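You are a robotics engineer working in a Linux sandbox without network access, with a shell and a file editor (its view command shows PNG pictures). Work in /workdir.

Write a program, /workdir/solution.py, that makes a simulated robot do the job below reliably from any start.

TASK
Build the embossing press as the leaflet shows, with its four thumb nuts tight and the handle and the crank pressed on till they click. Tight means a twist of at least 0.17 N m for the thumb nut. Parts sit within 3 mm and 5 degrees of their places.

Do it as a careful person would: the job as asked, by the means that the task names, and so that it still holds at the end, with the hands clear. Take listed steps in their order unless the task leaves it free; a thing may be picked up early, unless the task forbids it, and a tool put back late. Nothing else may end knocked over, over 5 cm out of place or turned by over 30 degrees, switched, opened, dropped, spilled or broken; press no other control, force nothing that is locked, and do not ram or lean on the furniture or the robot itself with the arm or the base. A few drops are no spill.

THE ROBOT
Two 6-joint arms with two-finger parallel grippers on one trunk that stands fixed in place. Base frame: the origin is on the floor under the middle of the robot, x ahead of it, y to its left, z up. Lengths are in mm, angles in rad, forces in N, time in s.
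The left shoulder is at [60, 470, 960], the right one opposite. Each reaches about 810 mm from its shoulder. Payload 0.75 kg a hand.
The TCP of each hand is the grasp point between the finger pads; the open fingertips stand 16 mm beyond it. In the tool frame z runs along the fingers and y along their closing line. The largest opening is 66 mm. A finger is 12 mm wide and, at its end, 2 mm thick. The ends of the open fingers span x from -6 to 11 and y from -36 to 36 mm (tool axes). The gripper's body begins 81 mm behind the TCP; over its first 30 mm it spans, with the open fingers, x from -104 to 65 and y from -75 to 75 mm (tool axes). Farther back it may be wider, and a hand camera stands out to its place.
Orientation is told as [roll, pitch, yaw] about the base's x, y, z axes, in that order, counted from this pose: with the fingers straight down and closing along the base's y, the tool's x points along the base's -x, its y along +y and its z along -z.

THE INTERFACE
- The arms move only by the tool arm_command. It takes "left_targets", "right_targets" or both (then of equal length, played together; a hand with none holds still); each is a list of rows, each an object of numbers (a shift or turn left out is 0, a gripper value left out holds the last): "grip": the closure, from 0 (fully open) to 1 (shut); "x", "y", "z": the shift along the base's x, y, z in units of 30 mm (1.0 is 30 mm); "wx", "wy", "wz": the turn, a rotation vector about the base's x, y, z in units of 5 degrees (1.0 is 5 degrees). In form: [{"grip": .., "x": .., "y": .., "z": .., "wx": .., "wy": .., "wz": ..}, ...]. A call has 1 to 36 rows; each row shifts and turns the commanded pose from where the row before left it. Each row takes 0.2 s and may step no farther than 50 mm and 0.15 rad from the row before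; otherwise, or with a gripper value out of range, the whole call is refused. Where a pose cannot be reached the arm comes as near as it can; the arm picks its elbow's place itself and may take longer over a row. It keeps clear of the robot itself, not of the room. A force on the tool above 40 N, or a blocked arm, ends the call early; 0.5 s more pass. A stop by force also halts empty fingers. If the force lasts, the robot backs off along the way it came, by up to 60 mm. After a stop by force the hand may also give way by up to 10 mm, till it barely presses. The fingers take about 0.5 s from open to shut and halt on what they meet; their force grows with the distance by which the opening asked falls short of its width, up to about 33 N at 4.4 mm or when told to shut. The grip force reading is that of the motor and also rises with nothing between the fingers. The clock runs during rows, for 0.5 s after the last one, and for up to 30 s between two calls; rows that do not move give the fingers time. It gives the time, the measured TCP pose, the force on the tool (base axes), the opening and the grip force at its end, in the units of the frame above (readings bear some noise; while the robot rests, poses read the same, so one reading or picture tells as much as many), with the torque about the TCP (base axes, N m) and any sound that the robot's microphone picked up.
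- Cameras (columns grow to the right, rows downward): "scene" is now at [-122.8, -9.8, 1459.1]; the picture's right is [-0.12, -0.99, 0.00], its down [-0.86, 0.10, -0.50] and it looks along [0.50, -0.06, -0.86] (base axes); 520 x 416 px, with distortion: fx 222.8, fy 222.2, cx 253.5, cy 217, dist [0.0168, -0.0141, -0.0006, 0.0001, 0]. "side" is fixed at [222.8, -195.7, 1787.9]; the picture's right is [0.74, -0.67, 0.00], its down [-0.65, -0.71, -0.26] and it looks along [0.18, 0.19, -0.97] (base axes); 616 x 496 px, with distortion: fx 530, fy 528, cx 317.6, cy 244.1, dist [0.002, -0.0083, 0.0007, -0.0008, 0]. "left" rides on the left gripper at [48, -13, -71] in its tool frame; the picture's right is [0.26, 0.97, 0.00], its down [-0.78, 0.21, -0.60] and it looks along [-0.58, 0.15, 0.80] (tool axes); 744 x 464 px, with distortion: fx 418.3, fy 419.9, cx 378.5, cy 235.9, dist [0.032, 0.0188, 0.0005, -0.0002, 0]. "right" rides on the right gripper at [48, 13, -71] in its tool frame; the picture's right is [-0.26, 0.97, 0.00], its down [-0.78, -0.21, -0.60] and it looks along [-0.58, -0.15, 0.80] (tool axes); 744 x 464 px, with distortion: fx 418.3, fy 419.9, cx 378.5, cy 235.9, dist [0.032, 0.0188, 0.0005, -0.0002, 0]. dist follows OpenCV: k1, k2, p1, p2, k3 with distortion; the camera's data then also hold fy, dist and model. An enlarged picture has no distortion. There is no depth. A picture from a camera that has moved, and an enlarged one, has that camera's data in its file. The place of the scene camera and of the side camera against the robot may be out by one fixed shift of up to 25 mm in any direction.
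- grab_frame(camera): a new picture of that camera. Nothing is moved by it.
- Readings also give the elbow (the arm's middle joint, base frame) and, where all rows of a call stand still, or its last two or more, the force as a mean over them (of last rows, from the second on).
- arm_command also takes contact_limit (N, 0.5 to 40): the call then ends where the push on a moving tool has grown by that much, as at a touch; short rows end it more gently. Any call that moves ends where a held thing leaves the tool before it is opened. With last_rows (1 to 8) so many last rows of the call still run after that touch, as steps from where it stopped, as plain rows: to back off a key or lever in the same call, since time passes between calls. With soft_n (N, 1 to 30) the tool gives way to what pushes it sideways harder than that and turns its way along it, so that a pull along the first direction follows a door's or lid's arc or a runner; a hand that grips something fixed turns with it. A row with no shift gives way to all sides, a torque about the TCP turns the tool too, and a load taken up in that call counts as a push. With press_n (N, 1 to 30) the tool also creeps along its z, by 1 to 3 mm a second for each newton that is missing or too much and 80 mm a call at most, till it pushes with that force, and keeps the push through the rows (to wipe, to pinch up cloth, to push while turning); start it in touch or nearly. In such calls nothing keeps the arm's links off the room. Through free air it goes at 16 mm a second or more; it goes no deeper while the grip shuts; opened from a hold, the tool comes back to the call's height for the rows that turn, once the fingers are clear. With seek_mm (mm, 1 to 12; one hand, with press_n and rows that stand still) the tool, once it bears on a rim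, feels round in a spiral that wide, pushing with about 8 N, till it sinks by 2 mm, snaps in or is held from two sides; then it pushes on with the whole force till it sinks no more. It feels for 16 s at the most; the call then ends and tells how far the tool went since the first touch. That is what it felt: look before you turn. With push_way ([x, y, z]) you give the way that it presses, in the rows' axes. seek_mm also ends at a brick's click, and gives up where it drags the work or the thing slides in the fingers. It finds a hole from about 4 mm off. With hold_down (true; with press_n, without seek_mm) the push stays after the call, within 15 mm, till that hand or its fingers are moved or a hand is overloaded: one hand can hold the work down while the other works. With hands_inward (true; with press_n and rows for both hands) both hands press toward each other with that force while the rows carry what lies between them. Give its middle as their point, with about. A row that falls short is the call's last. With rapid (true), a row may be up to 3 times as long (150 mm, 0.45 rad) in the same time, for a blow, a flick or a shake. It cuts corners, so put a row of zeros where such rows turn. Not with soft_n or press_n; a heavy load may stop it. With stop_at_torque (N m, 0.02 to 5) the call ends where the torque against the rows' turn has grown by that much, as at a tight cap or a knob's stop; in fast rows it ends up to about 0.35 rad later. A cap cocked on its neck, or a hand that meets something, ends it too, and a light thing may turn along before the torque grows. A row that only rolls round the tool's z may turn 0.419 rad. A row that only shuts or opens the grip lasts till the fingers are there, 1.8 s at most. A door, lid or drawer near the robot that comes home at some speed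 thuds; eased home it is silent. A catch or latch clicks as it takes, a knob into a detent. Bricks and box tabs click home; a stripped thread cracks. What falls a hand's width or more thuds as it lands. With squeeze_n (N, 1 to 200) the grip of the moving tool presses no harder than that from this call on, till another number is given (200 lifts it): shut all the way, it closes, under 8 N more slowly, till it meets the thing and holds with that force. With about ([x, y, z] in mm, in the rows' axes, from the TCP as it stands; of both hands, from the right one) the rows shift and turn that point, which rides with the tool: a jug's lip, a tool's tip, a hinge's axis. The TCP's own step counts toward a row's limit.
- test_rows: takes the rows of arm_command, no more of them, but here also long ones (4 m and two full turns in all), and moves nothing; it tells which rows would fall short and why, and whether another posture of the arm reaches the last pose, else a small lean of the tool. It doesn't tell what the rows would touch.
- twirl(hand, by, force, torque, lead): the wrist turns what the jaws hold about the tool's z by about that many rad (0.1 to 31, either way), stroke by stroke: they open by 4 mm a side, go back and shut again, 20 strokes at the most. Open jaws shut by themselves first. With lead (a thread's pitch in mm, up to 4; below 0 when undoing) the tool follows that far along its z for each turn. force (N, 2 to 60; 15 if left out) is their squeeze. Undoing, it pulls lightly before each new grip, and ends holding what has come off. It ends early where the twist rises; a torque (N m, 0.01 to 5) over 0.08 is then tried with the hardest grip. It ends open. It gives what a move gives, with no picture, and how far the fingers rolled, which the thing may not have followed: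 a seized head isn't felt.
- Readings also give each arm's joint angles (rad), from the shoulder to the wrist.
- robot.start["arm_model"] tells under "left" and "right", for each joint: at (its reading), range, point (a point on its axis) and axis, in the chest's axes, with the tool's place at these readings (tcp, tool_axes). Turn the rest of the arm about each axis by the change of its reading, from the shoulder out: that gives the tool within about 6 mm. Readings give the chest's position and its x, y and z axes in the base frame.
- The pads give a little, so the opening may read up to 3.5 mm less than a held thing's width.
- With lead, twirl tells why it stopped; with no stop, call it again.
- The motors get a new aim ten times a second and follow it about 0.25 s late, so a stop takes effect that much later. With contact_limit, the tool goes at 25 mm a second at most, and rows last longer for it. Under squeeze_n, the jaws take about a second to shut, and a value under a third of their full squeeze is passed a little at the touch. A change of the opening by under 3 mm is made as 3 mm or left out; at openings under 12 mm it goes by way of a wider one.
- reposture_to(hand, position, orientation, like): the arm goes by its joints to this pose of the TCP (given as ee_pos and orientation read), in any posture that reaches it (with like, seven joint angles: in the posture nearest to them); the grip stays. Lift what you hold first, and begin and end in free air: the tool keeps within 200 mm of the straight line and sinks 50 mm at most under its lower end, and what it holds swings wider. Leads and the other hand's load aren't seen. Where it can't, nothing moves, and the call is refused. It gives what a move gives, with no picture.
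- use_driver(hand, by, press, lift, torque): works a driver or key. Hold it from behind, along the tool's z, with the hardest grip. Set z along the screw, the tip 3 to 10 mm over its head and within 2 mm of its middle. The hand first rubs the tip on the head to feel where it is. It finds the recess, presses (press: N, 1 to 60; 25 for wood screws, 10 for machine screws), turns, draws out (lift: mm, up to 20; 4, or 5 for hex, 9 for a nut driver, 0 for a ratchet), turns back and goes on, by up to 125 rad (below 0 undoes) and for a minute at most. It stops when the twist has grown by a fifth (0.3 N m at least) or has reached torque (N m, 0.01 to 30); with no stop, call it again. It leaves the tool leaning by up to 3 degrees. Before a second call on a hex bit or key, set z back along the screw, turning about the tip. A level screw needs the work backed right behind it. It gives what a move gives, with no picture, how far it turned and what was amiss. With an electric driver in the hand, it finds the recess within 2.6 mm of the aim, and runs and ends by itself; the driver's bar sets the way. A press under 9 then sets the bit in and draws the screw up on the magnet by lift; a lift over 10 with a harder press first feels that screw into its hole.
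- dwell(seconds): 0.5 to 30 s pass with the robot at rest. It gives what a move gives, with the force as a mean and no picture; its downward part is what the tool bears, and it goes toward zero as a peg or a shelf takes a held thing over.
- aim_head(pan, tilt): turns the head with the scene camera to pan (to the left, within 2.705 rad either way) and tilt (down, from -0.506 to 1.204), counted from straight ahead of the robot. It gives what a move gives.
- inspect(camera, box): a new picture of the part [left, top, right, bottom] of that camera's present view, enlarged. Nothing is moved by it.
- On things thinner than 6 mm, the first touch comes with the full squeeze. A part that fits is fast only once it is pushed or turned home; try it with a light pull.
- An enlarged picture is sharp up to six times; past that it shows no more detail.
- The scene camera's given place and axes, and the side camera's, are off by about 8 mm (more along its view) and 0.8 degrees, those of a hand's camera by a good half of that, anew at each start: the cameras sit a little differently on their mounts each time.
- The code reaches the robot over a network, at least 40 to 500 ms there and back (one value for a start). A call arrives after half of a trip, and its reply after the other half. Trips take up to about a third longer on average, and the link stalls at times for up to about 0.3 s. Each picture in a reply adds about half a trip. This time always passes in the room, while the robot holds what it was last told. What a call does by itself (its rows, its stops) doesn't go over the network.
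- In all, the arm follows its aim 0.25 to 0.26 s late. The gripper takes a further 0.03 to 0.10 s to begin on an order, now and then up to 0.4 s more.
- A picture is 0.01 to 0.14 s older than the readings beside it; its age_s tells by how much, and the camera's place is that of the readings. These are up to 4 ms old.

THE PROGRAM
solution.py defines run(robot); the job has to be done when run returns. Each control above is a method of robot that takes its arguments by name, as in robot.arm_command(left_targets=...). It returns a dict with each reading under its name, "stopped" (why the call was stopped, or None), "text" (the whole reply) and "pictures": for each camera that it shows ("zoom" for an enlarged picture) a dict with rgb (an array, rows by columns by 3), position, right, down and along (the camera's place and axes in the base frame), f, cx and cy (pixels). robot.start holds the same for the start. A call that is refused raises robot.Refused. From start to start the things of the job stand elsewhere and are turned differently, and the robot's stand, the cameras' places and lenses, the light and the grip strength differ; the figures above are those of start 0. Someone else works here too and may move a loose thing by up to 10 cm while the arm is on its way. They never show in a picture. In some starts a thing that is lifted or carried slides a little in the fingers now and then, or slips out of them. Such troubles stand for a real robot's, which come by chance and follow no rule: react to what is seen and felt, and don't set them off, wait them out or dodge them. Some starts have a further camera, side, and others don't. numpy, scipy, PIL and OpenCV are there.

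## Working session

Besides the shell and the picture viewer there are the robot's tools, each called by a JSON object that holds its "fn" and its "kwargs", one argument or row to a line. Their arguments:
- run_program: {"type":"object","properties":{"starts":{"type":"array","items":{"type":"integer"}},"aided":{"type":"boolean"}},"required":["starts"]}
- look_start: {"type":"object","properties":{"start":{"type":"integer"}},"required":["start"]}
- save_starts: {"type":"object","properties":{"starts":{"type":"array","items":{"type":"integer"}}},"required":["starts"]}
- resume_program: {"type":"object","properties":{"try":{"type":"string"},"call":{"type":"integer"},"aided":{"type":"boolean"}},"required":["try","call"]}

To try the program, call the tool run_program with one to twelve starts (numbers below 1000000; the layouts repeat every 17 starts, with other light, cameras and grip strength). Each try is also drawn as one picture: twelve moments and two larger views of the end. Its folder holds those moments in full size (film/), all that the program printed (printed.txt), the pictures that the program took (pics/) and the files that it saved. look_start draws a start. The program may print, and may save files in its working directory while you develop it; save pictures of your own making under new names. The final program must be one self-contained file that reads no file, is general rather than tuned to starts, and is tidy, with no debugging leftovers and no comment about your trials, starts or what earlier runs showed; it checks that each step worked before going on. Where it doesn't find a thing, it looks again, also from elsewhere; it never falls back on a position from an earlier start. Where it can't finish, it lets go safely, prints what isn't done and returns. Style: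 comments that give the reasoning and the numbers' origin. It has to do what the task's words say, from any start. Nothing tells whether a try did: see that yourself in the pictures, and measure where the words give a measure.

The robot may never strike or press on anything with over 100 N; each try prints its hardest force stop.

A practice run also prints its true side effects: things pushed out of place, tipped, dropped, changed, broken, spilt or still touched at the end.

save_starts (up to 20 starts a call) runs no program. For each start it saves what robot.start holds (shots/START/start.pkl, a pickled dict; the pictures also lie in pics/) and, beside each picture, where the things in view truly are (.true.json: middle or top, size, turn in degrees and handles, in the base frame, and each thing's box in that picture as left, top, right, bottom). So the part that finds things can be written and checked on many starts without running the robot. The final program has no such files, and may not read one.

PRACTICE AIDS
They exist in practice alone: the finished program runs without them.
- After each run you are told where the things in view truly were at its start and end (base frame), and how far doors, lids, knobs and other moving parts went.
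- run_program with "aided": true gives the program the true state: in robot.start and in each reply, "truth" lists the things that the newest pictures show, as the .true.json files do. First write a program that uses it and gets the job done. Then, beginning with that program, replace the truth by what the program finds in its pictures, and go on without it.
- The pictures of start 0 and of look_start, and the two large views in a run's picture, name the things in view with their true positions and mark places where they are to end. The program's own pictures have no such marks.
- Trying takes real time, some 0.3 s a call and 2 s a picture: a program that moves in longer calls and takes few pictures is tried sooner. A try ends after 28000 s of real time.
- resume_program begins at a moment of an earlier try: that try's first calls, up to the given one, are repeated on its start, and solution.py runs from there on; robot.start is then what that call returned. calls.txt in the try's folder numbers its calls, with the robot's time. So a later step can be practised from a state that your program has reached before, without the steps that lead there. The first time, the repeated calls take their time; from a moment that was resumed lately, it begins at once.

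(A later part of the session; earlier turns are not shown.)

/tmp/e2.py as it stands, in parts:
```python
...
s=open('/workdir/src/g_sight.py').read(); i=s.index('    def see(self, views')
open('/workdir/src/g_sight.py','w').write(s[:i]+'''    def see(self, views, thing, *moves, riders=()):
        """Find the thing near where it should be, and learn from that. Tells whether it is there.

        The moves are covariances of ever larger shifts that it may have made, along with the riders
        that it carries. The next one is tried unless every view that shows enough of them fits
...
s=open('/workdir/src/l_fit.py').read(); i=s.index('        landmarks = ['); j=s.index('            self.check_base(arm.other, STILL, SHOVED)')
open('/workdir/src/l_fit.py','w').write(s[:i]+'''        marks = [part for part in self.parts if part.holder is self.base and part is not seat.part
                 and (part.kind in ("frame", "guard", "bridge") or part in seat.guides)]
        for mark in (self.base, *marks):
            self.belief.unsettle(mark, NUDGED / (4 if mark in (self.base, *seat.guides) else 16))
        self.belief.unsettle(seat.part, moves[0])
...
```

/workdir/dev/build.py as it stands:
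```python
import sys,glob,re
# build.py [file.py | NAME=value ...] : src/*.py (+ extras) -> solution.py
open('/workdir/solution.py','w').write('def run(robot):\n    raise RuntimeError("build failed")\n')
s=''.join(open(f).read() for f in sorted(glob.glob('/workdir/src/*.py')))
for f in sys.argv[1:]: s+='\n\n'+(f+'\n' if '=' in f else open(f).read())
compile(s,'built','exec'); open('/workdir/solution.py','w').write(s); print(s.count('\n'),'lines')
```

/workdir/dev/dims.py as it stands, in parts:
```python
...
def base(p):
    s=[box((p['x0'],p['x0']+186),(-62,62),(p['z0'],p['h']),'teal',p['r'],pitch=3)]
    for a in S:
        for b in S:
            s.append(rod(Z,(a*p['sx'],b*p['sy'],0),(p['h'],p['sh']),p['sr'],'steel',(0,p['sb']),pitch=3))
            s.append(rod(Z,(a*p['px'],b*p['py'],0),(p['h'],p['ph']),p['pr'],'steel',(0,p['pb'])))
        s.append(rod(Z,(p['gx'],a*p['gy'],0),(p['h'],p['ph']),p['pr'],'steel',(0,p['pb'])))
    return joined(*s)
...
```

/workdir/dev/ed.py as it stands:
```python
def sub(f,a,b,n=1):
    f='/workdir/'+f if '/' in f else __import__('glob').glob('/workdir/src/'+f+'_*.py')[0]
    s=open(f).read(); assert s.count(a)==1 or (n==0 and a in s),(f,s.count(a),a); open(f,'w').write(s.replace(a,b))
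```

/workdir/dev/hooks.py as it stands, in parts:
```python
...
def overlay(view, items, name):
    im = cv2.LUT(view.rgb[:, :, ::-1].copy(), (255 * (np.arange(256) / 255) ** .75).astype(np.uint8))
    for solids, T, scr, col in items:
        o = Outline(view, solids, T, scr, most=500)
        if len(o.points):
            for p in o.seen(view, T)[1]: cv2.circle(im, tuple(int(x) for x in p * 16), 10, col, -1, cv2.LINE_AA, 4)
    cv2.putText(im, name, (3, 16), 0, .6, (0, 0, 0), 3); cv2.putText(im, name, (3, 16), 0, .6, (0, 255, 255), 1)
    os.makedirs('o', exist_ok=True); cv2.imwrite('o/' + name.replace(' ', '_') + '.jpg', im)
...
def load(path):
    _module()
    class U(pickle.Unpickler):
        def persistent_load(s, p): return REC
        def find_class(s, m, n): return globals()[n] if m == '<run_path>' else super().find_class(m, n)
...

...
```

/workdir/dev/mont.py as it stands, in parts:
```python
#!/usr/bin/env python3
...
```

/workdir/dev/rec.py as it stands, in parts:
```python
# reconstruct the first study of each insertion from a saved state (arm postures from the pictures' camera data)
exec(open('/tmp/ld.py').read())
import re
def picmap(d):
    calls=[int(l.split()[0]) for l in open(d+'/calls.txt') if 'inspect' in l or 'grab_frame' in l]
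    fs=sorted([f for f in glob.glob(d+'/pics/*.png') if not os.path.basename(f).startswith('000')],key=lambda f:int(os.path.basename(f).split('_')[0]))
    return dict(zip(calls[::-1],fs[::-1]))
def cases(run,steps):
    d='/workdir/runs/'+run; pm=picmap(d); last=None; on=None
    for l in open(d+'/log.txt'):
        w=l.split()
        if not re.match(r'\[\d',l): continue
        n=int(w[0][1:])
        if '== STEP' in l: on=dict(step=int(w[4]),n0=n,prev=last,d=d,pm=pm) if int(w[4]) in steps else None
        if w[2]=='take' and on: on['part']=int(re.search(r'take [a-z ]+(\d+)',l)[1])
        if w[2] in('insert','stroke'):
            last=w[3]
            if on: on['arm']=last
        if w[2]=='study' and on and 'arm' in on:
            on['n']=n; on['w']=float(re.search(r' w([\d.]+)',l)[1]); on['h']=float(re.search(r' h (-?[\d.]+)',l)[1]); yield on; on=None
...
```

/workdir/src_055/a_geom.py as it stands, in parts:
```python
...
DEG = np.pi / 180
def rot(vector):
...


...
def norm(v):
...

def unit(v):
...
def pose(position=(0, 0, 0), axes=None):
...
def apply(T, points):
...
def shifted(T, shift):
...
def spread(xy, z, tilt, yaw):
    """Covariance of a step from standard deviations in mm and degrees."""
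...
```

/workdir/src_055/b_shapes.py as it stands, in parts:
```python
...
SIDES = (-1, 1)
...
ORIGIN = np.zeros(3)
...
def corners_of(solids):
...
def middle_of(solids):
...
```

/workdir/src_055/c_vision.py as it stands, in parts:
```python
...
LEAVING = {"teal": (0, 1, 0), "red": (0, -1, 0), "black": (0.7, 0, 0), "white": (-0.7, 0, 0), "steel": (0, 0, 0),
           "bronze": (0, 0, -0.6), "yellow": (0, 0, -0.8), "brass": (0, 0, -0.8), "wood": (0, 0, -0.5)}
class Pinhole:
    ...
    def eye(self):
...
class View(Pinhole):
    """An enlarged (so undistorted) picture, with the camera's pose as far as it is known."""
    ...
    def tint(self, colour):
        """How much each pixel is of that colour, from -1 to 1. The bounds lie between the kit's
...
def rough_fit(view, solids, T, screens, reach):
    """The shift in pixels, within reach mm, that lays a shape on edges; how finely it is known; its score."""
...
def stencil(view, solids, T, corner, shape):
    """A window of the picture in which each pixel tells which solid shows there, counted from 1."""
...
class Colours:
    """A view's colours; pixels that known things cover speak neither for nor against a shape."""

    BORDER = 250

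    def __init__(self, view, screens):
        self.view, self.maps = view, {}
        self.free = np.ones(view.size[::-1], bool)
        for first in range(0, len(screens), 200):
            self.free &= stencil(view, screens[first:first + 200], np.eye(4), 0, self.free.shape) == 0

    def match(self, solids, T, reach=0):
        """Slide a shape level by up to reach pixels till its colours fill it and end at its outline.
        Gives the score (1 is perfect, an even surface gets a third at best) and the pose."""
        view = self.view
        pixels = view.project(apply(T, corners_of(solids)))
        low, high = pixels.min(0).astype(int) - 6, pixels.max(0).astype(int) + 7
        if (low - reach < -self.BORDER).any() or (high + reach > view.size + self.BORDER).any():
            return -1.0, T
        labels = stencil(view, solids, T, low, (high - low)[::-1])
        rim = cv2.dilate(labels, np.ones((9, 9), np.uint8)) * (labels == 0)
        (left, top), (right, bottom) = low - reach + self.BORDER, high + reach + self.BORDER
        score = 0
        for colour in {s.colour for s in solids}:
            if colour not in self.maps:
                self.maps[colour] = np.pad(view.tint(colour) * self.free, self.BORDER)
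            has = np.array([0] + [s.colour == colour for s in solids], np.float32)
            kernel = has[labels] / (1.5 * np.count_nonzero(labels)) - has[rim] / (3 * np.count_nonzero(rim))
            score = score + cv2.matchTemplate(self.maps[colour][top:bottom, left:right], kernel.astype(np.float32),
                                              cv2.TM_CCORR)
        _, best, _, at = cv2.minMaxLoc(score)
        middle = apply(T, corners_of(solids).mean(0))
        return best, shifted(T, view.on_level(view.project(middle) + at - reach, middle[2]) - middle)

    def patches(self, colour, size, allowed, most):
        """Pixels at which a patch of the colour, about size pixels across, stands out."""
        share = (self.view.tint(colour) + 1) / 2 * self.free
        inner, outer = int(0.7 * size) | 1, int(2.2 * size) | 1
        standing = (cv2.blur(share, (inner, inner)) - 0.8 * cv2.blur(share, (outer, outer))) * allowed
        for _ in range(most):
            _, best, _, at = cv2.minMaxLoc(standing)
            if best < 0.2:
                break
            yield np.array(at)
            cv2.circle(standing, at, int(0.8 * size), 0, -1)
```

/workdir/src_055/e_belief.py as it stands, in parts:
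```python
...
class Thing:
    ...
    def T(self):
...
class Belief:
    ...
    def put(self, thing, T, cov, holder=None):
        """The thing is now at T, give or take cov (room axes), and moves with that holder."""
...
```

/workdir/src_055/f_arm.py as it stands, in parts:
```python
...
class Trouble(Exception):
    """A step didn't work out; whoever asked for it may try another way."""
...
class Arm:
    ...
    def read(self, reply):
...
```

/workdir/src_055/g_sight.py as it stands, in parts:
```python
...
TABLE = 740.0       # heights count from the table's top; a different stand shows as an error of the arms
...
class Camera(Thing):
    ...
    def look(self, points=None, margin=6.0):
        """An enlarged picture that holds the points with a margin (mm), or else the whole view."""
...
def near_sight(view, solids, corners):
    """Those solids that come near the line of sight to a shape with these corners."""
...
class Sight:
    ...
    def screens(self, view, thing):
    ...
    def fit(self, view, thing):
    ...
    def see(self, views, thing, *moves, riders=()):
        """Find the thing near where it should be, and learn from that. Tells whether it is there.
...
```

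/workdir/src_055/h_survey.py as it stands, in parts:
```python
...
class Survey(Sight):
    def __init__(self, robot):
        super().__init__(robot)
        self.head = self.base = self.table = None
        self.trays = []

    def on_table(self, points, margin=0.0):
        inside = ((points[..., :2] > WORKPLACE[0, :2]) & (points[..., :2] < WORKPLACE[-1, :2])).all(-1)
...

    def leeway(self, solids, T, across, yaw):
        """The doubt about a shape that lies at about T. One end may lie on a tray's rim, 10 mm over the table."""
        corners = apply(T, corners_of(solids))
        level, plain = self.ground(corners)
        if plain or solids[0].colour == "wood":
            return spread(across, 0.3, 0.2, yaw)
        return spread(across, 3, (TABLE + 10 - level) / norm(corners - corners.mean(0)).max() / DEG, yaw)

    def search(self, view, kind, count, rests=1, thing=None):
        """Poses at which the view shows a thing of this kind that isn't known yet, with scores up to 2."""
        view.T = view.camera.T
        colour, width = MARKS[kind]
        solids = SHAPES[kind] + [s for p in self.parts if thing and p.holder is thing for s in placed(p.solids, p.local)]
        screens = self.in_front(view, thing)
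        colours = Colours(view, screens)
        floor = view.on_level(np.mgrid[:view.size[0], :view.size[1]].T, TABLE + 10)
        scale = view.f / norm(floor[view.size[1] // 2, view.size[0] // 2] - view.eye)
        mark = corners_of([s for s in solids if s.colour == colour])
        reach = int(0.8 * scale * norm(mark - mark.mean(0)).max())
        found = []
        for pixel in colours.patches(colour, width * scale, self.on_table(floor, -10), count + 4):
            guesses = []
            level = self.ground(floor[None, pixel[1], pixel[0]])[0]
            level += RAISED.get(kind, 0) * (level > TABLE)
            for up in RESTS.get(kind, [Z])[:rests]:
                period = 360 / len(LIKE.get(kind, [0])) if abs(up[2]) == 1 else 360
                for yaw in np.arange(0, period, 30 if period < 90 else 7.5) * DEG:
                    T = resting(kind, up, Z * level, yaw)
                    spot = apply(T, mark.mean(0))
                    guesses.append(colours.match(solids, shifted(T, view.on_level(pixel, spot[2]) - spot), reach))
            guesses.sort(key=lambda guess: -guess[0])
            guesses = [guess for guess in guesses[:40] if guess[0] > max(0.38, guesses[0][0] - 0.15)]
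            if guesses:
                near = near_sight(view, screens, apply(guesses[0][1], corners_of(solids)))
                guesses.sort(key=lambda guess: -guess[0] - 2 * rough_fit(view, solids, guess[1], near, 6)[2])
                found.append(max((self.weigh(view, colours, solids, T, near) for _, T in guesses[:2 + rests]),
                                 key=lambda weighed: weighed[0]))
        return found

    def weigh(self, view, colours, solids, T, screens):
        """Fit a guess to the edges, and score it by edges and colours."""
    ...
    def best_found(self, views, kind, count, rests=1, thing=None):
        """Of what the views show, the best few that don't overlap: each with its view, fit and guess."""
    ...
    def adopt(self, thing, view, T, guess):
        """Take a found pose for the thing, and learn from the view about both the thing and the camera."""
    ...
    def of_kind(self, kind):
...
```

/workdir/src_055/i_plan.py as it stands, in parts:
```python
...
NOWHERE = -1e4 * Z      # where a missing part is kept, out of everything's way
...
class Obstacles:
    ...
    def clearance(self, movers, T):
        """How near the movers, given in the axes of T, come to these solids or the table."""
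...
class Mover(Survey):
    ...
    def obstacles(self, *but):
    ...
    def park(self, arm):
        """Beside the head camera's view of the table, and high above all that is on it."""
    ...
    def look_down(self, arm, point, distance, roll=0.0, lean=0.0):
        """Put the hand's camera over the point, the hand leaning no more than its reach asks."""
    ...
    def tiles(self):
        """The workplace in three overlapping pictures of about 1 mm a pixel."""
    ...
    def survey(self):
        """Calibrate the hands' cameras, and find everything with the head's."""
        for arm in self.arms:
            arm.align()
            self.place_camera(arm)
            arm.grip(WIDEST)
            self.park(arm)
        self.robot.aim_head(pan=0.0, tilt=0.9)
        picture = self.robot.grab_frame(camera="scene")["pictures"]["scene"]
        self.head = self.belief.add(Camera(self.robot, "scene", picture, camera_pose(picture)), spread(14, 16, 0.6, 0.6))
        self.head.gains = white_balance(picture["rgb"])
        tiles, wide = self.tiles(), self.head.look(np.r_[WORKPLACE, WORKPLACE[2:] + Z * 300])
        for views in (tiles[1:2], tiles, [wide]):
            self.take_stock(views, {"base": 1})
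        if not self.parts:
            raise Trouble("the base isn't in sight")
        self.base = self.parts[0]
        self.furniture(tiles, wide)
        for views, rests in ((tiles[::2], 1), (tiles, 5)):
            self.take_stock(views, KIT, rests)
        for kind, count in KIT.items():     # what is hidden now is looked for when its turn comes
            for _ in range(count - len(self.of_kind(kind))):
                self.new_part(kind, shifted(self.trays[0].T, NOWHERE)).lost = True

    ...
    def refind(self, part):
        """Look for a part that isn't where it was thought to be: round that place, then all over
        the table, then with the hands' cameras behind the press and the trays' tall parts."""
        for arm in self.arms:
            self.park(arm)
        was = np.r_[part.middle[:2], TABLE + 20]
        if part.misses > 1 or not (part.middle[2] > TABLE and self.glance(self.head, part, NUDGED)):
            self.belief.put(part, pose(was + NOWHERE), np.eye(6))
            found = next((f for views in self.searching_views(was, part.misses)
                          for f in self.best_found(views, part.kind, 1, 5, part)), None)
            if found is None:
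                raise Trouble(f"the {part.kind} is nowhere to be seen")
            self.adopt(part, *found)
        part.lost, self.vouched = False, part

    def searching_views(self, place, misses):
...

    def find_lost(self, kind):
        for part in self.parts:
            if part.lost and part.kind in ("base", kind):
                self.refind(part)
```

```bash
cd /workdir && grep -n "class Thing" -A28 src/e_belief.py && cat > /tmp/e1.py <<'E'
exec(open('/workdir/dev/ed.py').read())
sub('c','''    """A view's colours; pixels that known things cover speak neither for nor against a shape."""

    BORDER = 250

    def __init__(self, view, screens):
        self.view, self.maps = view, {}
        self.free = np.ones(view.size[::-1], bool)
        for first in range(0, len(screens), 200):
            self.free &= stencil(view, screens[first:first + 200], np.eye(4), 0, self.free.shape) == 0
''','''    """A view's colours. Pixels that known things cover never speak against a shape, and for it
    only if it may lie on top of them and they are of another colour."""

    BORDER = 250

    def __init__(self, view, screens, on_top=False):
        self.view, self.screens, self.on_top, self.maps = view, screens, on_top, {}
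        self.free = self.free_of(screens)

    def free_of(self, solids):
        free = np.ones(self.view.size[::-1], bool)
        for first in range(0, len(solids), 200):
            free &= stencil(self.view, solids[first:first + 200], np.eye(4), 0, free.shape) == 0
        return free

    def telling(self, colour):
        if not self.on_top:
            return self.free
        alike = [s for s in self.screens if s.colour == "steel" or np.dot(LEAVING[s.colour], LEAVING[colour]) > 0]
        return self.free | self.free_of(alike) & (self.view.tint(colour) > 0)
''')
sub('c','view.tint(colour) * self.free, self.BORDER','view.tint(colour) * self.telling(colour), self.BORDER')
sub('c','+ 1) / 2 * self.free','+ 1) / 2 * self.telling(colour)')
sub('h','''    def leeway(self, solids, T, across, yaw):
        """The doubt about a shape that lies at about T. One end may lie on a tray's rim, 10 mm over the table."""
''','''    def leeway(self, solids, T, across, yaw):
        """The doubt about a shape that lies at about T. One end may lie on a tray's rim, 10 mm over the table."""
        if self.heap:
            return spread(across, 4, 7, yaw)
''')
sub('h','''        self.trays = []
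''','''        self.trays = []
        self.heap = None        # the things that a fallen part may lie on, while it is looked for there
''')
sub('h','colours = Colours(view, screens)','colours = Colours(view, screens, self.heap)')
sub('h','''                found.append(max((self.weigh(view, colours, solids, T, near) for _, T in guesses[:2 + rests]),
                                 key=lambda weighed: weighed[0]))
        return found
''','''                guesses = [T for _, T in guesses[:2 + rests]]
                if self.heap:
                    guesses = sorted((P for T in guesses[:4] for P in self.heaped(view, solids, T)),
                                     key=lambda T: -rough_fit(view, solids, T, near, 6)[2])[:7]
                found += sorted((self.weigh(view, colours, solids, T, near) for T in guesses), key=lambda f: -f[0])[:1]
        return found

    def heaped(self, view, solids, T):
        """Poses on the line of sight to T in which the shape, level or tipped, just bears on other things."""
        middle = apply(T, middle_of(solids))
        places = middle + np.arange(0, 130, 4)[:, None] * unit(view.eye - middle)
        if any(self.heap.clearance(solids, shifted(T, place - middle)) < 1 for place in places[1::2]):
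            for tip in [ORIGIN] + [rot(Z * angle * DEG) @ X * 17 * DEG for angle in range(0, 360, 45)]:
                poses, room = [pose(place, rot(tip)) @ shifted(T, -middle) for place in places], 0
                for P in poses:
                    room, before = room - 4 if room > 8 else self.heap.clearance(solids, P), room
                    if before < -1 <= room:
                        yield P
''')
sub('i','''        the table, then with the hands' cameras behind the press and the trays' tall parts."""''','''        the table, then with the hands' cameras behind the press and the trays' tall parts. Every
        other time that fails, it is looked for on top of the other things."""''')
sub('i','''            self.belief.put(part, pose(was + NOWHERE), np.eye(6))
            found = next((f for views in self.searching_views(was, part.misses)
                          for f in self.best_found(views, part.kind, 1, 5, part)), None)
            if found is None:
                raise Trouble(f"the {part.kind} is nowhere to be seen")
            self.adopt(part, *found)
        part.lost, self.vouched = False, part
''','''            self.belief.put(part, pose(was + NOWHERE), np.eye(6))
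            if not any(self.spot(views, part) for views in self.searching_views(was, part.misses)):
                raise Trouble(f"the {part.kind} is nowhere to be seen")
        part.lost, self.vouched = False, part
''')
E
echo
```

```text
15:class Thing:
16-    """A part or a camera. Its pose is kept in the axes of its holder: an arm, a part, or the room."""
17-
18-    def __init__(self, kind, local, holder=None):
19-        self.kind, self.local, self.holder = kind, local, holder
20-        self.solids = SHAPES.get(kind, [])
21-        self.slot, self.lost = None, False
22-        self.misses = 0     # how often in a row a hand has come for it in vain
23-
24-    @property
25-    def frame(self):
26-        return np.eye(4) if self.holder is None else self.holder.T
27-
28-    @property
29-    def T(self):
30-        return self.frame @ self.local
31-
32-    @property
33-    def body(self):
34-        return placed(self.solids, self.T)
35-
36-    @property
37-    def corners(self):
38-        return apply(self.T, corners_of(self.solids))
39-
40-    @property
41-    def middle(self):
42-        return apply(self.T, middle_of(self.solids))
43-
```

```bash
cd /workdir && python - <<'E'
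s=open('/tmp/e1.py').read()
i=s.index("sub('i','''        the table, then")
s=s[:i]+'''sub('i',"""        the table, then with the hands' cameras behind the press and the trays' tall parts.""","""        the table, then with the hands' cameras behind the press and the trays' tall parts; and then
        all that again, in case it has fallen onto other things.""")
sub('i',"""            found = next((f for views in self.searching_views(was, part.misses)
                          for f in self.best_found(views, part.kind, 1, 5, part)), None)
            if found is None:
                raise Trouble(f"the {part.kind} is nowhere to be seen")
            self.adopt(part, *found)
        part.lost, self.vouched = False, part
""","""            self.adopt(part, *self.hunt(part, was))
        part.lost, self.vouched = False, part

    def hunt(self, part, was):
        for self.heap in (None, self.obstacles(part, *self.of_kind("leaflet"))):
            for views in self.searching_views(was, part.misses > 1 or self.heap):
                for found in self.best_found(views, part.kind, 1, 5, part):
                    return found
        raise Trouble(f"the {part.kind} is nowhere to be seen")
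""")
sub('i','def searching_views(self, place, misses):','def searching_views(self, place, is_hard):')
sub('i',"        if misses > 1:      # what the head's camera shows has misled already","        if is_hard:         # what the head's camera shows would mislead")
'''
exec(s)
E
python dev/build.py >/dev/null; cat dev/vis.py | head -20
cat > /tmp/h1.py <<'E'
exec(open('/tmp/ld.py').read())
import json
R='/workdir/runs/'+sys.argv[1]; J=load(R+'/state%s.pkl'%sys.argv[2]); part=J.parts[int(sys.argv[3])]
calls=[int(l.split()[0]) for l in open(R+'/calls.txt') if 'inspect' in l or 'grab_frame' in l]
fs=sorted([f for f in glob.glob(R+'/pics/*.png') if not os.path.basename(f).startswith('000')],key=lambda f:int(os.path.basename(f).split('_')[0]))
m=dict(zip(calls[::-1],fs[::-1])); reps={}
f=open(R+'/replies.pkl','rb')
try:
    while 1: n,name,k,o=pickle.load(f); reps[n]=(name,k,o)
except EOFError: pass
def getview(c):
    name,k,o=reps[c]; cam={'scene':J.head,'left':J.arms[0].camera,'right':J.arms[1].camera}[k['camera']]
    o=next(reps[i][2] for i in range(c,0,-1) if 'left_joint angles' in reps[i][2])
    for a in J.arms: a.read(o)
    p=json.load(open(m[c][:-3]+'json')); p['rgb']=cv2.imread(m[c])[:,:,::-1]
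    v=View(p,cam.T,cam.gains); v.camera=cam; return v
J.belief.put(part,pose(NOWHERE),np.eye(6))
for c in map(int,sys.argv[4:]):
    v=getview(c); J.heap=J.obstacles(part,*J.of_kind('leaflet')); t=time.time()
    r=J.search(v,part.kind,1,5,part)
    print(c,v.camera.kind,'%.0fs'%(time.time()-t),['%.2f@%s up%s'%(s,apply(T,middle_of(part.solids)).round(0),T[2,:3].round(2).tolist()) for s,T,g in r])
    if r:
        s,T,g=max(r,key=lambda x:x[0]); overlay(v,[(part.solids,T,[],(0,255,0))],'h%d'%c)
E
grep -n "def read" -A3 src/f_arm.py; python /tmp/h1.py 055_start62 646 10 631 634 636 638 640 644 646 657
```

```text
import sys,json,glob,pickle,os
import numpy as np,cv2
np.set_printoptions(suppress=True,linewidth=220,precision=2)
for f in sorted(glob.glob('/workdir/src/*.py')): exec(compile(open(f).read(),f,'exec'))
def loadpic(path):
    j=json.load(open(path[:-3]+'json')); j['rgb']=cv2.imread(path)[:,:,::-1]; return j
def draw(view,items,im=None,sc=1):
    if im is None: im=cv2.resize(view.rgb[:,:,::-1],None,fx=sc,fy=sc,interpolation=cv2.INTER_CUBIC).copy()
    for it in items:
        solids,T=it[:2]; o=Outline(view,solids,T,it[2] if len(it)>2 else ())
        for p in o.seen(view,T)[1][::2]:
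            cv2.circle(im,tuple(int(x) for x in ((p+.5)*sc-.5)*16),6,it[3] if len(it)>3 else (0,255,0),-1,cv2.LINE_AA,4)
    return im
def sheet(ims,cols,path,sc=1):
    ims=[cv2.resize(i,None,fx=sc,fy=sc,interpolation=cv2.INTER_AREA) for i in ims]
    H=max(i.shape[0] for i in ims);W=max(i.shape[1] for i in ims)
    n=-(-len(ims)//cols); M=np.zeros((n*H,cols*W,3),np.uint8)
    for k,i in enumerate(ims): M[k//cols*H:k//cols*H+i.shape[0],k%cols*W:k%cols*W+i.shape[1]]=i
    cv2.imwrite(path,M)
71:    def read(self, reply):
72-        axes = Rotation.from_euler("xyz", reply[self.name + "_orientation"]).as_matrix() @ DOWN
73-        q = np.array(reply[self.name + "_joint angles"])[MOVING]
74-        # The pose is given more finely than the angles, so they are trimmed to it.
631 scene 2s ['1.40@[ 492. -313.  775.] up[-0.32, -0.18, 0.93]', '1.42@[ 492. -315.  768.] up[-0.19, -0.15, 0.97]']
634 scene 3s ['1.46@[ 495. -314.  773.] up[-0.35, -0.18, 0.92]', '1.47@[ 492. -314.  770.] up[-0.19, -0.18, 0.96]', '1.02@[ 708. -398.  777.] up[-0.03, -0.03, 1.0]', '1.02@[ 708. -398.  777.] up[-0.03, -0.03, 1.0]']
636 right 3s ['1.21@[ 770. -395.  758.] up[0.11, 0.87, 0.48]', '1.20@[ 492. -322.  785.] up[-0.24, 0.81, 0.54]']
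638 left 9s ['0.88@[741. 205. 785.] up[0.46, -0.19, 0.87]', '0.96@[529.  98. 806.] up[0.99, -0.02, 0.13]', '0.92@[757. 196. 784.] up[-0.23, 0.93, 0.3]', '0.98@[512. 110. 809.] up[-0.14, 0.15, 0.98]']
640 left 5s ['0.83@[646. 381. 774.] up[-0.12, -0.08, 0.99]', '0.83@[634. 397. 770.] up[0.29, 0.77, 0.56]', '0.87@[613. 387. 771.] up[0.14, 0.23, 0.96]', '0.84@[647. 382. 770.] up[-0.02, -0.1, 1.0]']
644 right 5s ['1.29@[ 498. -322.  775.] up[0.14, 0.97, 0.21]', '1.35@[ 497. -325.  779.] up[-0.24, 0.03, -0.97]', '1.10@[ 751. -428.  756.] up[0.14, 0.62, 0.77]', '1.08@[ 758. -425.  756.] up[0.18, 0.8, 0.58]']
646 right 4s ['1.29@[ 506. -316.  771.] up[-0.23, -0.37, 0.9]', '1.28@[ 505. -315.  772.] up[-0.23, -0.38, 0.89]', '1.41@[ 499. -325.  777.] up[-0.23, 0.02, -0.97]']
657 right 4s ['1.56@[ 503. -317.  763.] up[0.28, 0.6, 0.75]', '1.60@[ 500. -324.  777.] up[-0.25, 0.04, -0.97]', '1.01@[ 444. -194.  767.] up[-0.04, 0.29, 0.96]']
```

```bash
cd /workdir && cat > /tmp/e2.py <<'E'
exec(open('/workdir/dev/ed.py').read())
sub('h','''                guesses = [T for _, T in guesses[:2 + rests]]
                if self.heap:
                    guesses = sorted((P for T in guesses[:4] for P in self.heaped(view, solids, T)),
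                                     key=lambda T: -rough_fit(view, solids, T, near, 6)[2])[:7]
                found += sorted((self.weigh(view, colours, solids, T, near) for T in guesses), key=lambda f: -f[0])[:1]
''','''                weighed = (self.weigh(view, colours, solids, T, near) for T in guesses[:15 if self.heap else 2 + rests])
                found.append(max(weighed, key=lambda f: f[0]))
''')
sub('h','''            guesses = [guess for guess in guesses[:40] if guess[0] > max(0.38, guesses[0][0] - 0.15)]
            if guesses:
                near = near_sight(view, screens, apply(guesses[0][1], corners_of(solids)))
                guesses.sort(key=lambda guess: -guess[0] - 2 * rough_fit(view, solids, guess[1], near, 6)[2])
''','''            guesses = [guess for guess in guesses[:40] if guess[0] > max(0.38, guesses[0][0] - 0.15)]
            if self.heap:
                guesses = [colours.match(solids, P, 8) for _, T in guesses[:25] for P in self.heaped(view, solids, T)]
            if guesses:
                near = near_sight(view, screens, apply(guesses[0][1], corners_of(solids)))
                guesses.sort(key=lambda guess: -guess[0] - 2 * rough_fit(view, solids, guess[1], near, 6)[2])
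''')
sub('h','for T in guesses[:15 if','for _, T in guesses[:15 if')
E
python /tmp/e2.py; sed -i 's/%.2f@%s up%s.%(s,/%.2f q%.2f@%s up%s'"'"'%(s,s-Colours(v,J.in_front(v,part),1).match(part.solids,T)[0],/' /tmp/h1.py; python /tmp/h1.py 055_start62 646 10 631 634 636 644 646 657; python dev/mont.py v/a.png 3 0.6 /tmp/o/h{631,634,636,644,646,657}.jpg
```

```text
631 scene 4s ['1.52 q0.90@[ 499. -326.  777.] up[-0.23, 0.02, -0.97]', '1.42 q0.81@[ 492. -313.  775.] up[0.31, 0.19, 0.93]']
634 scene 6s ['1.47 q0.83@[ 491. -312.  777.] up[0.31, 0.21, 0.93]', '1.47 q0.83@[ 491. -312.  777.] up[0.31, 0.21, 0.93]', '1.17 q0.60@[ 736. -369.  772.] up[0.3, -0.24, 0.92]', '1.08 q0.53@[ 725. -399.  772.] up[0.03, -0.38, 0.93]', '0.97 q0.60@[ 756. -481.  763.] up[-0.08, 0.28, 0.96]']
636 right 6s ['1.26 q0.65@[ 763. -386.  758.] up[-0.02, 0.73, 0.68]', '1.38 q0.80@[ 501. -322.  777.] up[-0.25, 0.04, -0.97]']
644 right 10s ['1.35 q0.95@[ 497. -325.  779.] up[-0.24, 0.03, -0.97]', '1.35 q0.94@[ 497. -325.  779.] up[-0.24, 0.03, -0.97]', '1.24 q0.61@[ 777. -387.  755.] up[-0.1, 0.73, 0.68]', '1.23 q0.67@[ 764. -397.  761.] up[0.14, 0.87, 0.47]']
646 right 13s ['1.37 q0.94@[ 506. -331.  762.] up[-0.31, 0.46, 0.83]', '1.09 q0.57@[ 740. -374.  770.] up[0.3, -0.23, 0.93]', '1.09 q0.54@[ 765. -393.  764.] up[0.26, 0.85, 0.46]', '1.27 q0.83@[ 505. -315.  772.] up[0.53, 0.32, 0.78]', '1.41 q0.95@[ 499. -325.  777.] up[-0.23, 0.02, -0.97]']
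657 right 12s ['1.60 q0.90@[ 500. -324.  777.] up[-0.25, 0.04, -0.97]', '1.16 q0.58@[ 749. -420.  762.] up[0.36, 0.77, 0.52]', '1.61 q0.90@[ 500. -324.  777.] up[-0.25, 0.04, -0.97]', '1.05 q0.59@[ 458. -174.  791.] up[0.34, -0.13, 0.93]', '1.10 q0.59@[ 766. -458.  770.] up[0.07, 0.76, 0.64]']
(554, 1338, 3)
```

View /workdir/v/a.png

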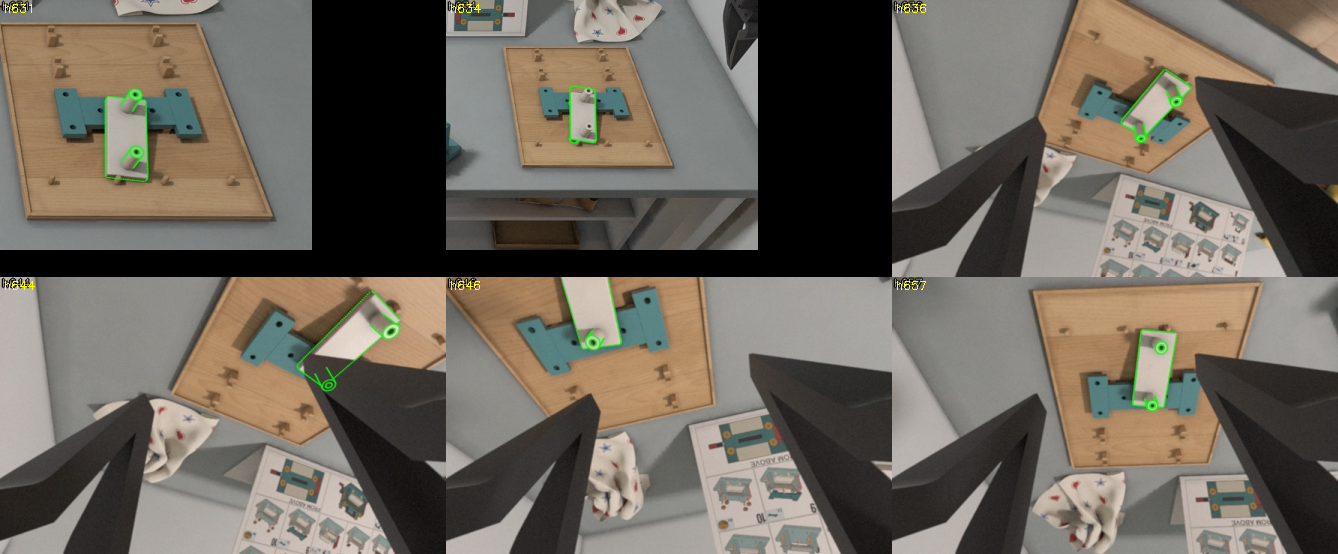

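```bash
cd /workdir && python - <<'E'
s=open('src/i_plan.py').read()
i=s.index("            self.belief.put(part, pose(was + NOWHERE), np.eye(6))"); j=s.index("    def find_lost")
s=s[:i]+'''            self.hunt(part, was)
        part.lost, self.vouched = False, part

    def hunt(self, part, was):
        def forget():
            self.belief.put(part, pose(was + NOWHERE), np.eye(6))

        forget()
        for self.heap in (None, self.obstacles(*self.of_kind("leaflet"))):
            for views in self.searching_views(was, part.misses > 1 or self.heap):
                # On a heap more poses are possible, so one counts only if a view from elsewhere bears it out.
                for _ in range(3):
                    found = self.best_found(views, part.kind, 1, 5, part)
                    if not found:
                        break
                    self.adopt(part, *found[0])
                    if not self.heap:
                        return
                    views = self.from_above(part.middle, 280)
                    if any(self.fit(view, part).quality > 0.76 and self.see([view], part) for view in views):
                        return
                    forget()
        raise Trouble(f"the {part.kind} is nowhere to be seen")

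    def from_above(self, point, distance=360):
        arm = min(self.arms, key=lambda a: norm(a.chain.shoulder - point) + 1000 * (a.held is not None))
        with suppress(Trouble):
            self.look_down(arm, point, distance, self.chance.uniform(-1, 1), self.chance.uniform(0, 0.5))
            return [arm.camera.look()]
        return []

    def searching_views(self, place, is_hard):
        if is_hard:         # what the head's camera shows would mislead
            yield self.from_above(place)
        for arm in self.arms:
            self.park(arm)
        yield [self.head.look(place[None], 130)]
        yield self.tiles()
        behind = [apply(tray_.T, (70, side * 70, 20)) for tray_ in self.trays for side in SIDES]
        for point in (place, np.r_[self.base.T[:2, 3] + (110, 0), TABLE], *behind):
            yield self.from_above(point)

'''+s[j:]
open('src/i_plan.py','w').write(s)
E
sed -n 98,262p src/i_plan.py
```

```text
    def obstacles(self, *but):
        return Obstacles([s for part in self.parts if part not in (self.table, *but) for s in part.body] + ROOM)

    def route(self, arm, goal, opening):
        """The clearest way to the goal, and by how many mm it lacks room: direct if that is free,
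        else rising first and coming down at the end, else also drawing in toward the shoulder."""
        movers = fingers(opening) + PALM + (placed(arm.held.solids, arm.held.local) if arm.held else [])
        obstacles, others = self.obstacles(arm.held), balls(arm.other, arm.other.q)

        def room(q):
            return min(obstacles.clearance(movers, arm.pose_at(q)), apart(balls(arm, q), others))

        last = arm.postures(goal)[0]
        ends = [(arm.T[:3, 3], room(arm.q) - 1.5), (goal[:3, 3], room(last) - 1.5)]
        low, high = sorted((arm.T[2, 3], goal[2, 3]))
        best = (np.inf, None)

        def way_out(q, height, pull):
            T, path = arm.pose_at(q), [q]
            over = within_reach(arm, shifted(T, Z * (height - T[2, 3]))) if T[2, 3] < height else T
            inner = within_reach(arm, shifted(over, pull * inward(arm, over)))
            for start, end in ((T, over), (over, inner)):       # through a straight wrist, only the joints' way leads
                if norm(start[:3, 3] - end[:3, 3]) > 1 and arm.reaches(end, 0):
                    path += arm.line(path[-1], end, pitch=22) or sweep(arm, path[-1], arm.postures(end)[0])
            return path

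        for pull, height in itertools.product((0, 120, 240), (low, high + 25, high + 70, high + 120, high + 190)):
            up, down = way_out(arm.q, height, pull), way_out(last, height, pull)
            path, lack = up[1:-1] + sweep(arm, up[-1], down[-1]) + down[::-1], 0
            # A moving arm trails and cuts corners, so it wants 18 mm of room except near the two ends.
            for q in path:
                place = arm.pose_at(q)[:3, 3]
                lack = max(lack, min(18, *(slack + 0.15 * norm(place - end) for end, slack in ends)) - room(q))
                if lack >= best[0]:
                    break
            else:
                best = (lack, path)
            if lack == 0:
                break
        return best

    def travel(self, arm, goal, opening=None):
        """Bring the tool to a pose through free air; the other arm makes way if need be."""
        if not arm.reaches(goal, 0.0):
            raise NoWay(f"the {arm.name} arm doesn't reach")
        other, widest = arm.other, max(arm.opening, opening or 0)
        if apart(balls(arm, arm.postures(goal)[0]), balls(other, other.q)) < 15:
            self.park(other)
        lack, path = self.route(arm, goal, widest)
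        if lack > 6 and not other.busy and self.base is not None:
            arm.busy, was_busy = True, arm.busy
            with suppress(NoWay):
                self.park(other)
            arm.busy = was_busy
            lack, path = self.route(arm, goal, widest)
        if lack > 13:
            raise NoWay(f"the {arm.name} arm has no free way")
        arm.follow(path, opening)
        if not arm.aligned:
            arm.align()

    def park(self, arm):
        """Beside the head camera's view of the table, and high above all that is on it."""
        goal = pose((315, arm.side * 400, 1080), DOWN)
        if arm.busy:
            raise NoWay("the arms are in each other's way")
        if arm.miss(goal) > 20:
            self.travel(arm, goal)

    def eye_poses(self, arm, point):
        """Tool poses all round from which the hand's camera looks at the point between its open fingers."""
        rolls = np.array([turn(Z * roll * DEG) @ turn(-X * 0.15) @ inv(arm.camera.local) for roll in range(0, 360, 15)])
        for distance, elevation, azimuth in itertools.product((260, 320, 400), (22, 34, 48), range(0, 360, 15)):
            along = rot(Z * azimuth * DEG) @ rot(Y * elevation * DEG) @ X
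            right = unit(np.cross(along, Z))
            poses = pose(point - distance * along, np.c_[right, np.cross(along, right), along]) @ rolls
            costs = strain(*arm.postures(poses)) + 2 * lean_of(poses)
            if costs.min() < 2.6:
                yield poses[costs.argmin()]

    def watch(self, arm, point, things, facing, shun, anew):
        """Put the hand's camera where it sees most of the things, along the facing direction and across the
        other hand's line of sight (anew: also across its own), and clear of the other arm's coming postures."""
        other, camera = arm.other, arm.camera
        obstacles, hand = self.obstacles(), fingers(WIDEST) + PALM
        others = np.concatenate([balls(other, q) for q in (other.q, *shun)])
        scored = []
        for T in self.eye_poses(arm, point):
            q = arm.postures(T)[0]
            if T[2, 3] < TABLE + 60 or apart(balls(arm, q), others) < 30 or obstacles.clearance(hand, T) < 20:
                continue
            lens = Pinhole(T @ camera.local, camera.f, camera.centre, camera.size)
            sight = unit(point - lens.eye)
            score = (0.6 * abs(sight @ facing) - 0.5 * abs(sight @ unit(point - other.camera.T[:3, 3])) + 0.4 * sight[2]
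                     - 3 * anew * (sight @ unit(point - camera.T[:3, 3])) ** 2
                     - 0.04 * np.abs(q - arm.q).max() - norm(point - lens.eye) / 600)
            scored.append((score, T, lens))
        working = other.pose_at(shun[0])
        blinds = placed(fingers(other.opening) + PALM, working)
        screens = [blinds + [s for part in self.parts if part is not thing and part.kind not in GROUND for s in part.body]
                   for thing in things]
        things = [Thing(t.kind, working @ t.local) if t.holder is other else t for t in things]

        def worth(score, _, lens):
            shares = [len(Outline(lens, t.solids, t.T, near_sight(lens, s, t.corners), 10 ** 6).points) / len(cloud(t.solids))
                      for t, s in zip(things, screens)]
            return score + 2.5 * np.mean(np.sqrt(shares))

        for _, goal, _ in sorted(sorted(scored, key=lambda s: -s[0])[:30], key=lambda s: -worth(*s)):
            with suppress(NoWay):
                return self.travel(arm, goal, WIDEST)
        raise NoWay(f"the {arm.name} hand finds no place to look from")

    def look_down(self, arm, point, distance, roll=0.0, lean=0.0):
        """Put the hand's camera over the point, the hand leaning no more than its reach asks."""
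        outward = point - arm.chain.shoulder
        obstacles = self.obstacles()
        for angle in np.arange(lean, 1.2, 0.1):
            T = pose(axes=rot(Z * np.arctan2(outward[1], outward[0])) @ rot(-Y * angle) @ DOWN @ rot(Z * roll))
            T = shifted(T, point - apply(T @ arm.camera.local, distance * unit((0, -0.15, 1))))
            if arm.reaches(T, 0.15) and obstacles.clearance(fingers(WIDEST) + PALM, T) > 20:
                return self.travel(arm, T, WIDEST)
        raise NoWay(f"the {arm.name} hand finds no place to look from")

    def tiles(self):
        """The workplace in three overlapping pictures of about 1 mm a pixel."""
        return [self.head.look(np.array([(500, y + side * 285, TABLE) for side in SIDES])) for y in (270, -50, -370)]

    def place_camera(self, arm):
        """A right fit to the open fingers also fits them nearly shut; if it doesn't, another backdrop is tried."""
        for yaw, pitch in itertools.product((0, 0.4, -0.4), (1.1, 1.4)):
            self.travel(arm, pose((520, arm.side * 330, 1180), rot(yaw * Z) @ rot(-pitch * Y) @ DOWN))
            before = self.belief.state()
            for opening in (WIDEST, 20):
                arm.grip(opening)
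                view = arm.camera.look()
                misfit = self.see_fingers(arm, view)
            if misfit < 3:
                arm.camera.gains = white_balance(view.rgb)
                return
            self.belief.restore(before)
        raise Trouble(f"the {arm.name} hand's camera doesn't show its fingers")

    def survey(self):
        """Calibrate the hands' cameras, and find everything with the head's."""
        for arm in self.arms:
            arm.align()
            self.place_camera(arm)
            arm.grip(WIDEST)
            self.park(arm)
        self.robot.aim_head(pan=0.0, tilt=0.9)
        picture = self.robot.grab_frame(camera="scene")["pictures"]["scene"]
        self.head = self.belief.add(Camera(self.robot, "scene", picture, camera_pose(picture)), spread(14, 16, 0.6, 0.6))
        self.head.gains = white_balance(picture["rgb"])
        tiles, wide = self.tiles(), self.head.look(np.r_[WORKPLACE, WORKPLACE[2:] + Z * 300])
        for views in (tiles[1:2], tiles, [wide]):
            self.take_stock(views, {"base": 1})
        if not self.parts:
            raise Trouble("the base isn't in sight")
        self.base = self.parts[0]
        self.furniture(tiles, wide)
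        for views, rests in ((tiles[::2], 1), (tiles, 5)):
            self.take_stock(views, KIT, rests)
        for kind, count in KIT.items():     # what is hidden now is looked for when its turn comes
            for _ in range(count - len(self.of_kind(kind))):
```

```bash
cd /workdir && cat src/f_arm.py
```

```text
# ----------------------------------------------------------------------------------------------
# The arms.
# ----------------------------------------------------------------------------------------------

# A joint stops this far (rad) short of its aim, and sags by this much for each mm that its load
# stands out. Both come from comparing aims with readings; the rest is learnt move by move.
FRICTION = np.array([2.7, 13.2, 7.6, 3.0, 3.8, 2.5]) / 1e3
SAG = np.array([0, 4.3, 2.8, 3.0, 1.0, 0]) / 1e5
SCATTER = np.array([1.3, 3.0, 4.5, 2.0, 3.5, 2.5]) / 1e3
STIFFNESS = np.array([50, 265, 190, 55, 37, 9.5]) * 1e3      # N mm a rad, from the joints' lag under load
ROW_UNITS = np.array([30, 30, 30, 5 * DEG, 5 * DEG, 5 * DEG])
WIDEST, FULL_SQUEEZE = 66.0, 200


class Trouble(Exception):
    """A step didn't work out; whoever asked for it may try another way."""


class NoWay(Trouble):
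    """A move wasn't begun, for lack of reach or room."""


class Refused(Trouble):
    """The robot didn't take a call."""


class Arm:
    """One arm. Postures q are in the terms of the readings; poses T are true ones.

    The filter's unknowns are the joints' zero errors, the error of the arm's stand, and the
    rounding of the present readings.
    """

    holder = None

    def __init__(self, robot, name, belief):
        self.robot, self.name, self.belief, self.other = robot, name, belief, None
        self.side = 1 if name == "left" else -1
        self.chain = Chain(robot.start["arm_model"][name], robot.start["chest position"])
        self.zeros, self.rounding, self.stand = np.zeros(6), np.zeros(6), np.eye(4)
        # The task gives 2 to 6 degrees at the tool; pictures show that most of it is in the wrist.
        belief.add(self, np.diag(np.r_[[0.012] * 3, [0.04] * 3, [5] * 3, [0.008] * 3, [0] * 6] ** 2))
        self.q, self.squeeze, self.busy, self.clicks = self.chain.at, None, False, 0
        self.held, self.grasp, self.width = None, None, 0.0     # the part in the fingers, how it was taken, their opening
        self.read(robot.start)
        self.lose_aim()

    def pose_at(self, q):
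        return self.stand @ self.chain.pose(q + self.zeros + self.rounding)

    def postures(self, T, like=None):
        """The postures that put the tool at these poses, and the room that each has."""
        return self.chain.solve(inv(self.stand) @ T, self.zeros + self.rounding, like)

    def reaches(self, T, room=0.03):
        return self.postures(T)[1].min() > room

    def motion(self, point):
        joints = np.kron(np.eye(2), self.stand[:3, :3]) @ self.chain.jacobian(self.q + self.zeros)
        joints = lever(point - self.T[:3, 3]) @ joints
        return np.c_[joints, lever(point - self.chain.shoulder), joints]

    def correct(self, change):
        self.zeros, self.rounding = self.zeros + change[:6], self.rounding + change[12:]
        shoulder = pose(self.chain.shoulder)
        self.stand = stepped(shoulder, change[6:12]) @ inv(shoulder) @ self.stand
        self.T = self.pose_at(self.q)

    def read(self, reply):
        axes = Rotation.from_euler("xyz", reply[self.name + "_orientation"]).as_matrix() @ DOWN
        q = np.array(reply[self.name + "_joint angles"])[MOVING]
        # The pose is given more finely than the angles, so they are trimmed to it.
        miss = step_between(self.chain.pose(q), pose(reply[self.name + "_ee_pos"], axes))
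        q = q + np.clip(np.linalg.lstsq(self.chain.jacobian(q), miss, rcond=None)[0], -0.01, 0.01)
        moved = np.abs(q - self.q)
        if moved.max() > 3e-4:
            # Encoder steps are 1.5 mrad; what the links flex by changes slowly with the posture.
            self.rounding = np.zeros(6)
            self.belief.forget(self.slot[12:], np.eye(6) * 0.0007 ** 2)
            self.belief.loosen(self.slot[:6], np.eye(6) * 0.0012 ** 2 * min(norm(moved), 1))
        self.q, self.T = q, self.pose_at(q)
        self.opening = reply[self.name + "_gripper_width"]
        self.force = np.array(reply[self.name + "_ft_force"])
        self.twist = np.array(reply[self.name + "_wrist_torque"]) @ -axes[:, 2]
        self.reply = reply

    def sag(self, q):
        T, points, axes = self.chain.links(q)
        loads = np.array([points[4]] * 3 + [T[:3, 3]] * 3)
        return SAG * np.cross(axes, loads - points)[:, 2]

    def lose_aim(self):
        self.aim, self.aligned = self.chain.pose(self.q), False
        self.bias, self.bias_doubt = np.zeros(6), 9 * SCATTER ** 2

    def reposture(self, q):
        aim = self.chain.pose(q + self.sag(q))
        position, angles = aim[:3, 3].round(1), Rotation.from_matrix(aim[:3, :3] @ DOWN).as_euler("xyz").round(3)
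        self.call("reposture_to", hand=self.name, position=position.tolist(), orientation=angles.tolist(),
                  like=np.insert(q, 2, 0).tolist())
        self.aim = pose(position, Rotation.from_euler("xyz", angles).as_matrix() @ DOWN)
        self.bias, self.bias_doubt, self.aligned = np.zeros(6), 4 * SCATTER ** 2, True

    def align(self):
        """Rows count from the commanded pose, which no reading tells; a move by the joints sets it anew."""
        with suppress(Refused):     # too near to things; it then waits for another time
            self.reposture(self.q)

    def call(self, control, **arguments):
        try:
            self.read(getattr(self.robot, control)(**arguments))
        except self.robot.Refused as refusal:
            raise Refused(f"the {self.name} arm refused: {refusal}") from None
        self.other.read(self.reply)
        sounds = " ".join(line for line in self.reply["text"].splitlines() if line.startswith("heard"))
        self.clicks += "click" in sounds or "snap" in sounds
        if self.reply["stopped"]:
            for arm in (self, self.other):      # a stop makes the measured poses the commanded ones
                arm.lose_aim()
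            raise Trouble(self.reply["stopped"])
        if self.grip_changed:
            raise Trouble(f"the {self.held.kind} has turned in the fingers or left them")

    @property
    def grip_changed(self):
        return self.held is not None and abs(self.opening - self.width) > 2.5

    @property
    def slip(self):
        """How far the held part has moved in the fingers."""
        return self.miss(self.held.T @ self.grasp.T)

    @property
    def is_blocked(self):
        return norm(self.force) > 16        # the joints' friction alone shows as up to 15 N

    def send(self, aims, opening=None, **options):
        """Play rows that lead through these aims of the joints."""
        rows, reached, aim = [], [], self.aim
        for q in aims:
            whole = step_between(aim, self.chain.pose(q))
            count = int(max(norm(whole[:3]) / 48, norm(whole[3:]) / 0.145) / (3 if "rapid" in options else 1)) + 1
            step = np.r_[np.round(whole[:3] / count, 1), np.round(whole[3:] / count, 4)]    # as the robot rounds
            for _ in range(count):
                aim = stepped(aim, step)
                reached.append(aim)
                rows.append(dict(zip(("x", "y", "z", "wx", "wy", "wz"), (step / ROW_UNITS).tolist())))
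        if opening is not None:
            rows[0]["grip"] = float(np.clip(1 - opening / WIDEST, 0, 1))
        for first in range(0, len(rows), 36):
            self.call("arm_command", **{self.name + "_targets": rows[first:first + 36]}, **options)
            self.aim = reached[first:first + 36][-1]

    def play(self, path, free=True, push=ORIGIN, **options):
        """Follow postures, aiming ahead by each joint's friction and by its lag under the push (N).
        A joint that isn't to move is aimed at the middle of its dead band, where friction holds it."""
        path = np.array([self.q] * 3 + list(path))
        ways = np.clip((path[3:] - path[:-3]) / 0.002, -1, 1)
        ways = np.where(np.abs(path[3:] - path[2:-1]) > 0.002, np.sign(path[3:] - path[2:-1]), ways)
        self.send([q + self.sag(q) + self.bias + way * FRICTION + force @ self.chain.jacobian(q)[:3] / STIFFNESS
                   for q, way, force in zip(path[3:], ways, np.broadcast_to(push, (len(ways), 3)))], **options)
        if free and not self.is_blocked:        # what is left over in free air is the arm's own error
            self.bias_doubt += SCATTER ** 2 * (0.1 + 3 * min(norm(path[-1] - path[0]), 1))
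            gain = np.abs(ways[-1]) * self.bias_doubt / (self.bias_doubt + SCATTER ** 2)
            self.bias = np.clip(self.bias + gain * (path[-1] - self.q), -0.03, 0.03)
            self.bias_doubt *= 1 - gain
            self.aligned &= np.abs(self.bias).max() < 0.02      # more than friction explains

    def follow(self, path, opening):
        """Play a long way. Rows don't tell how the forearm is to roll where the wrist passes through
        straight, so that stretch is gone by the joints."""
        wrist = np.array([self.q, *path])[:, 4]
        bent = np.r_[0, np.flatnonzero(np.abs(wrist) > 0.2), len(path)]
        done = 0
        for before, after in zip(bent, bent[1:]):
            if wrist[before] * wrist[after] < 0:
                self.keep_to(path[done:before] or [self.q], opening)
                done = after - 1
                try:
                    self.reposture(path[done])
                except Refused:
                    self.keep_to(path[before:after], opening)
        self.keep_to(path[done:], opening)

    def keep_to(self, path, opening):
        self.play(path, opening=opening)
        if np.abs(self.q - path[-1]).max() > 0.7:
            self.lose_aim()
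            self.align()
            raise Trouble(f"the {self.name} arm has left its way")

    def relax(self):
        self.play([self.q], free=False)

    def line(self, start, goal, pitch=12.0, room=0.0):
        """Postures along the straight way from a posture to a pose, about pitch mm apart; None if out of reach."""
        T = self.pose_at(start)
        whole = step_between(T, goal)
        count = int(max(norm(whole[:3]), 200 * norm(whole[3:])) / pitch) + 1
        path, rooms = self.postures(np.array([stepped(T, whole * i / count) for i in range(count + 1)]), start)
        return list(path[1:]) if rooms[1:].min() > room and np.abs(np.diff(path, axis=0)).max() < 1 else None

    def slide(self, goal, pitch=12.0, **options):
        path = self.line(self.q, goal, pitch, room=-0.1)
        if path is None:
            raise NoWay(f"the {self.name} arm doesn't reach")
        self.play(path, **options)

    def miss(self, goal):
        """How far off the tool is, in mm; a turn counts as it shows 40 mm from the TCP."""
        step = step_between(self.T, goal)
        return max(norm(step[:3] * (1, 1, 0.7)), 40 * norm(step[3:]))

    def settle(self, goal, within):
        """A stretched arm scatters more, so after three tries ever less is asked."""
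        for attempt in range(10):
            if self.miss(goal) < within * max(attempt / 2.5, 1):
                break
            if self.is_blocked:
                return self.relax()
            self.slide(goal)

    def grip(self, opening, squeeze=None):
        options = {} if squeeze in (None, self.squeeze) else {"squeeze_n": squeeze}
        self.squeeze = squeeze or self.squeeze
        row = {"grip": float(np.clip(1 - opening / WIDEST, 0, 1))}
        self.call("arm_command", **{self.name + "_targets": [row, row]}, **options)
```

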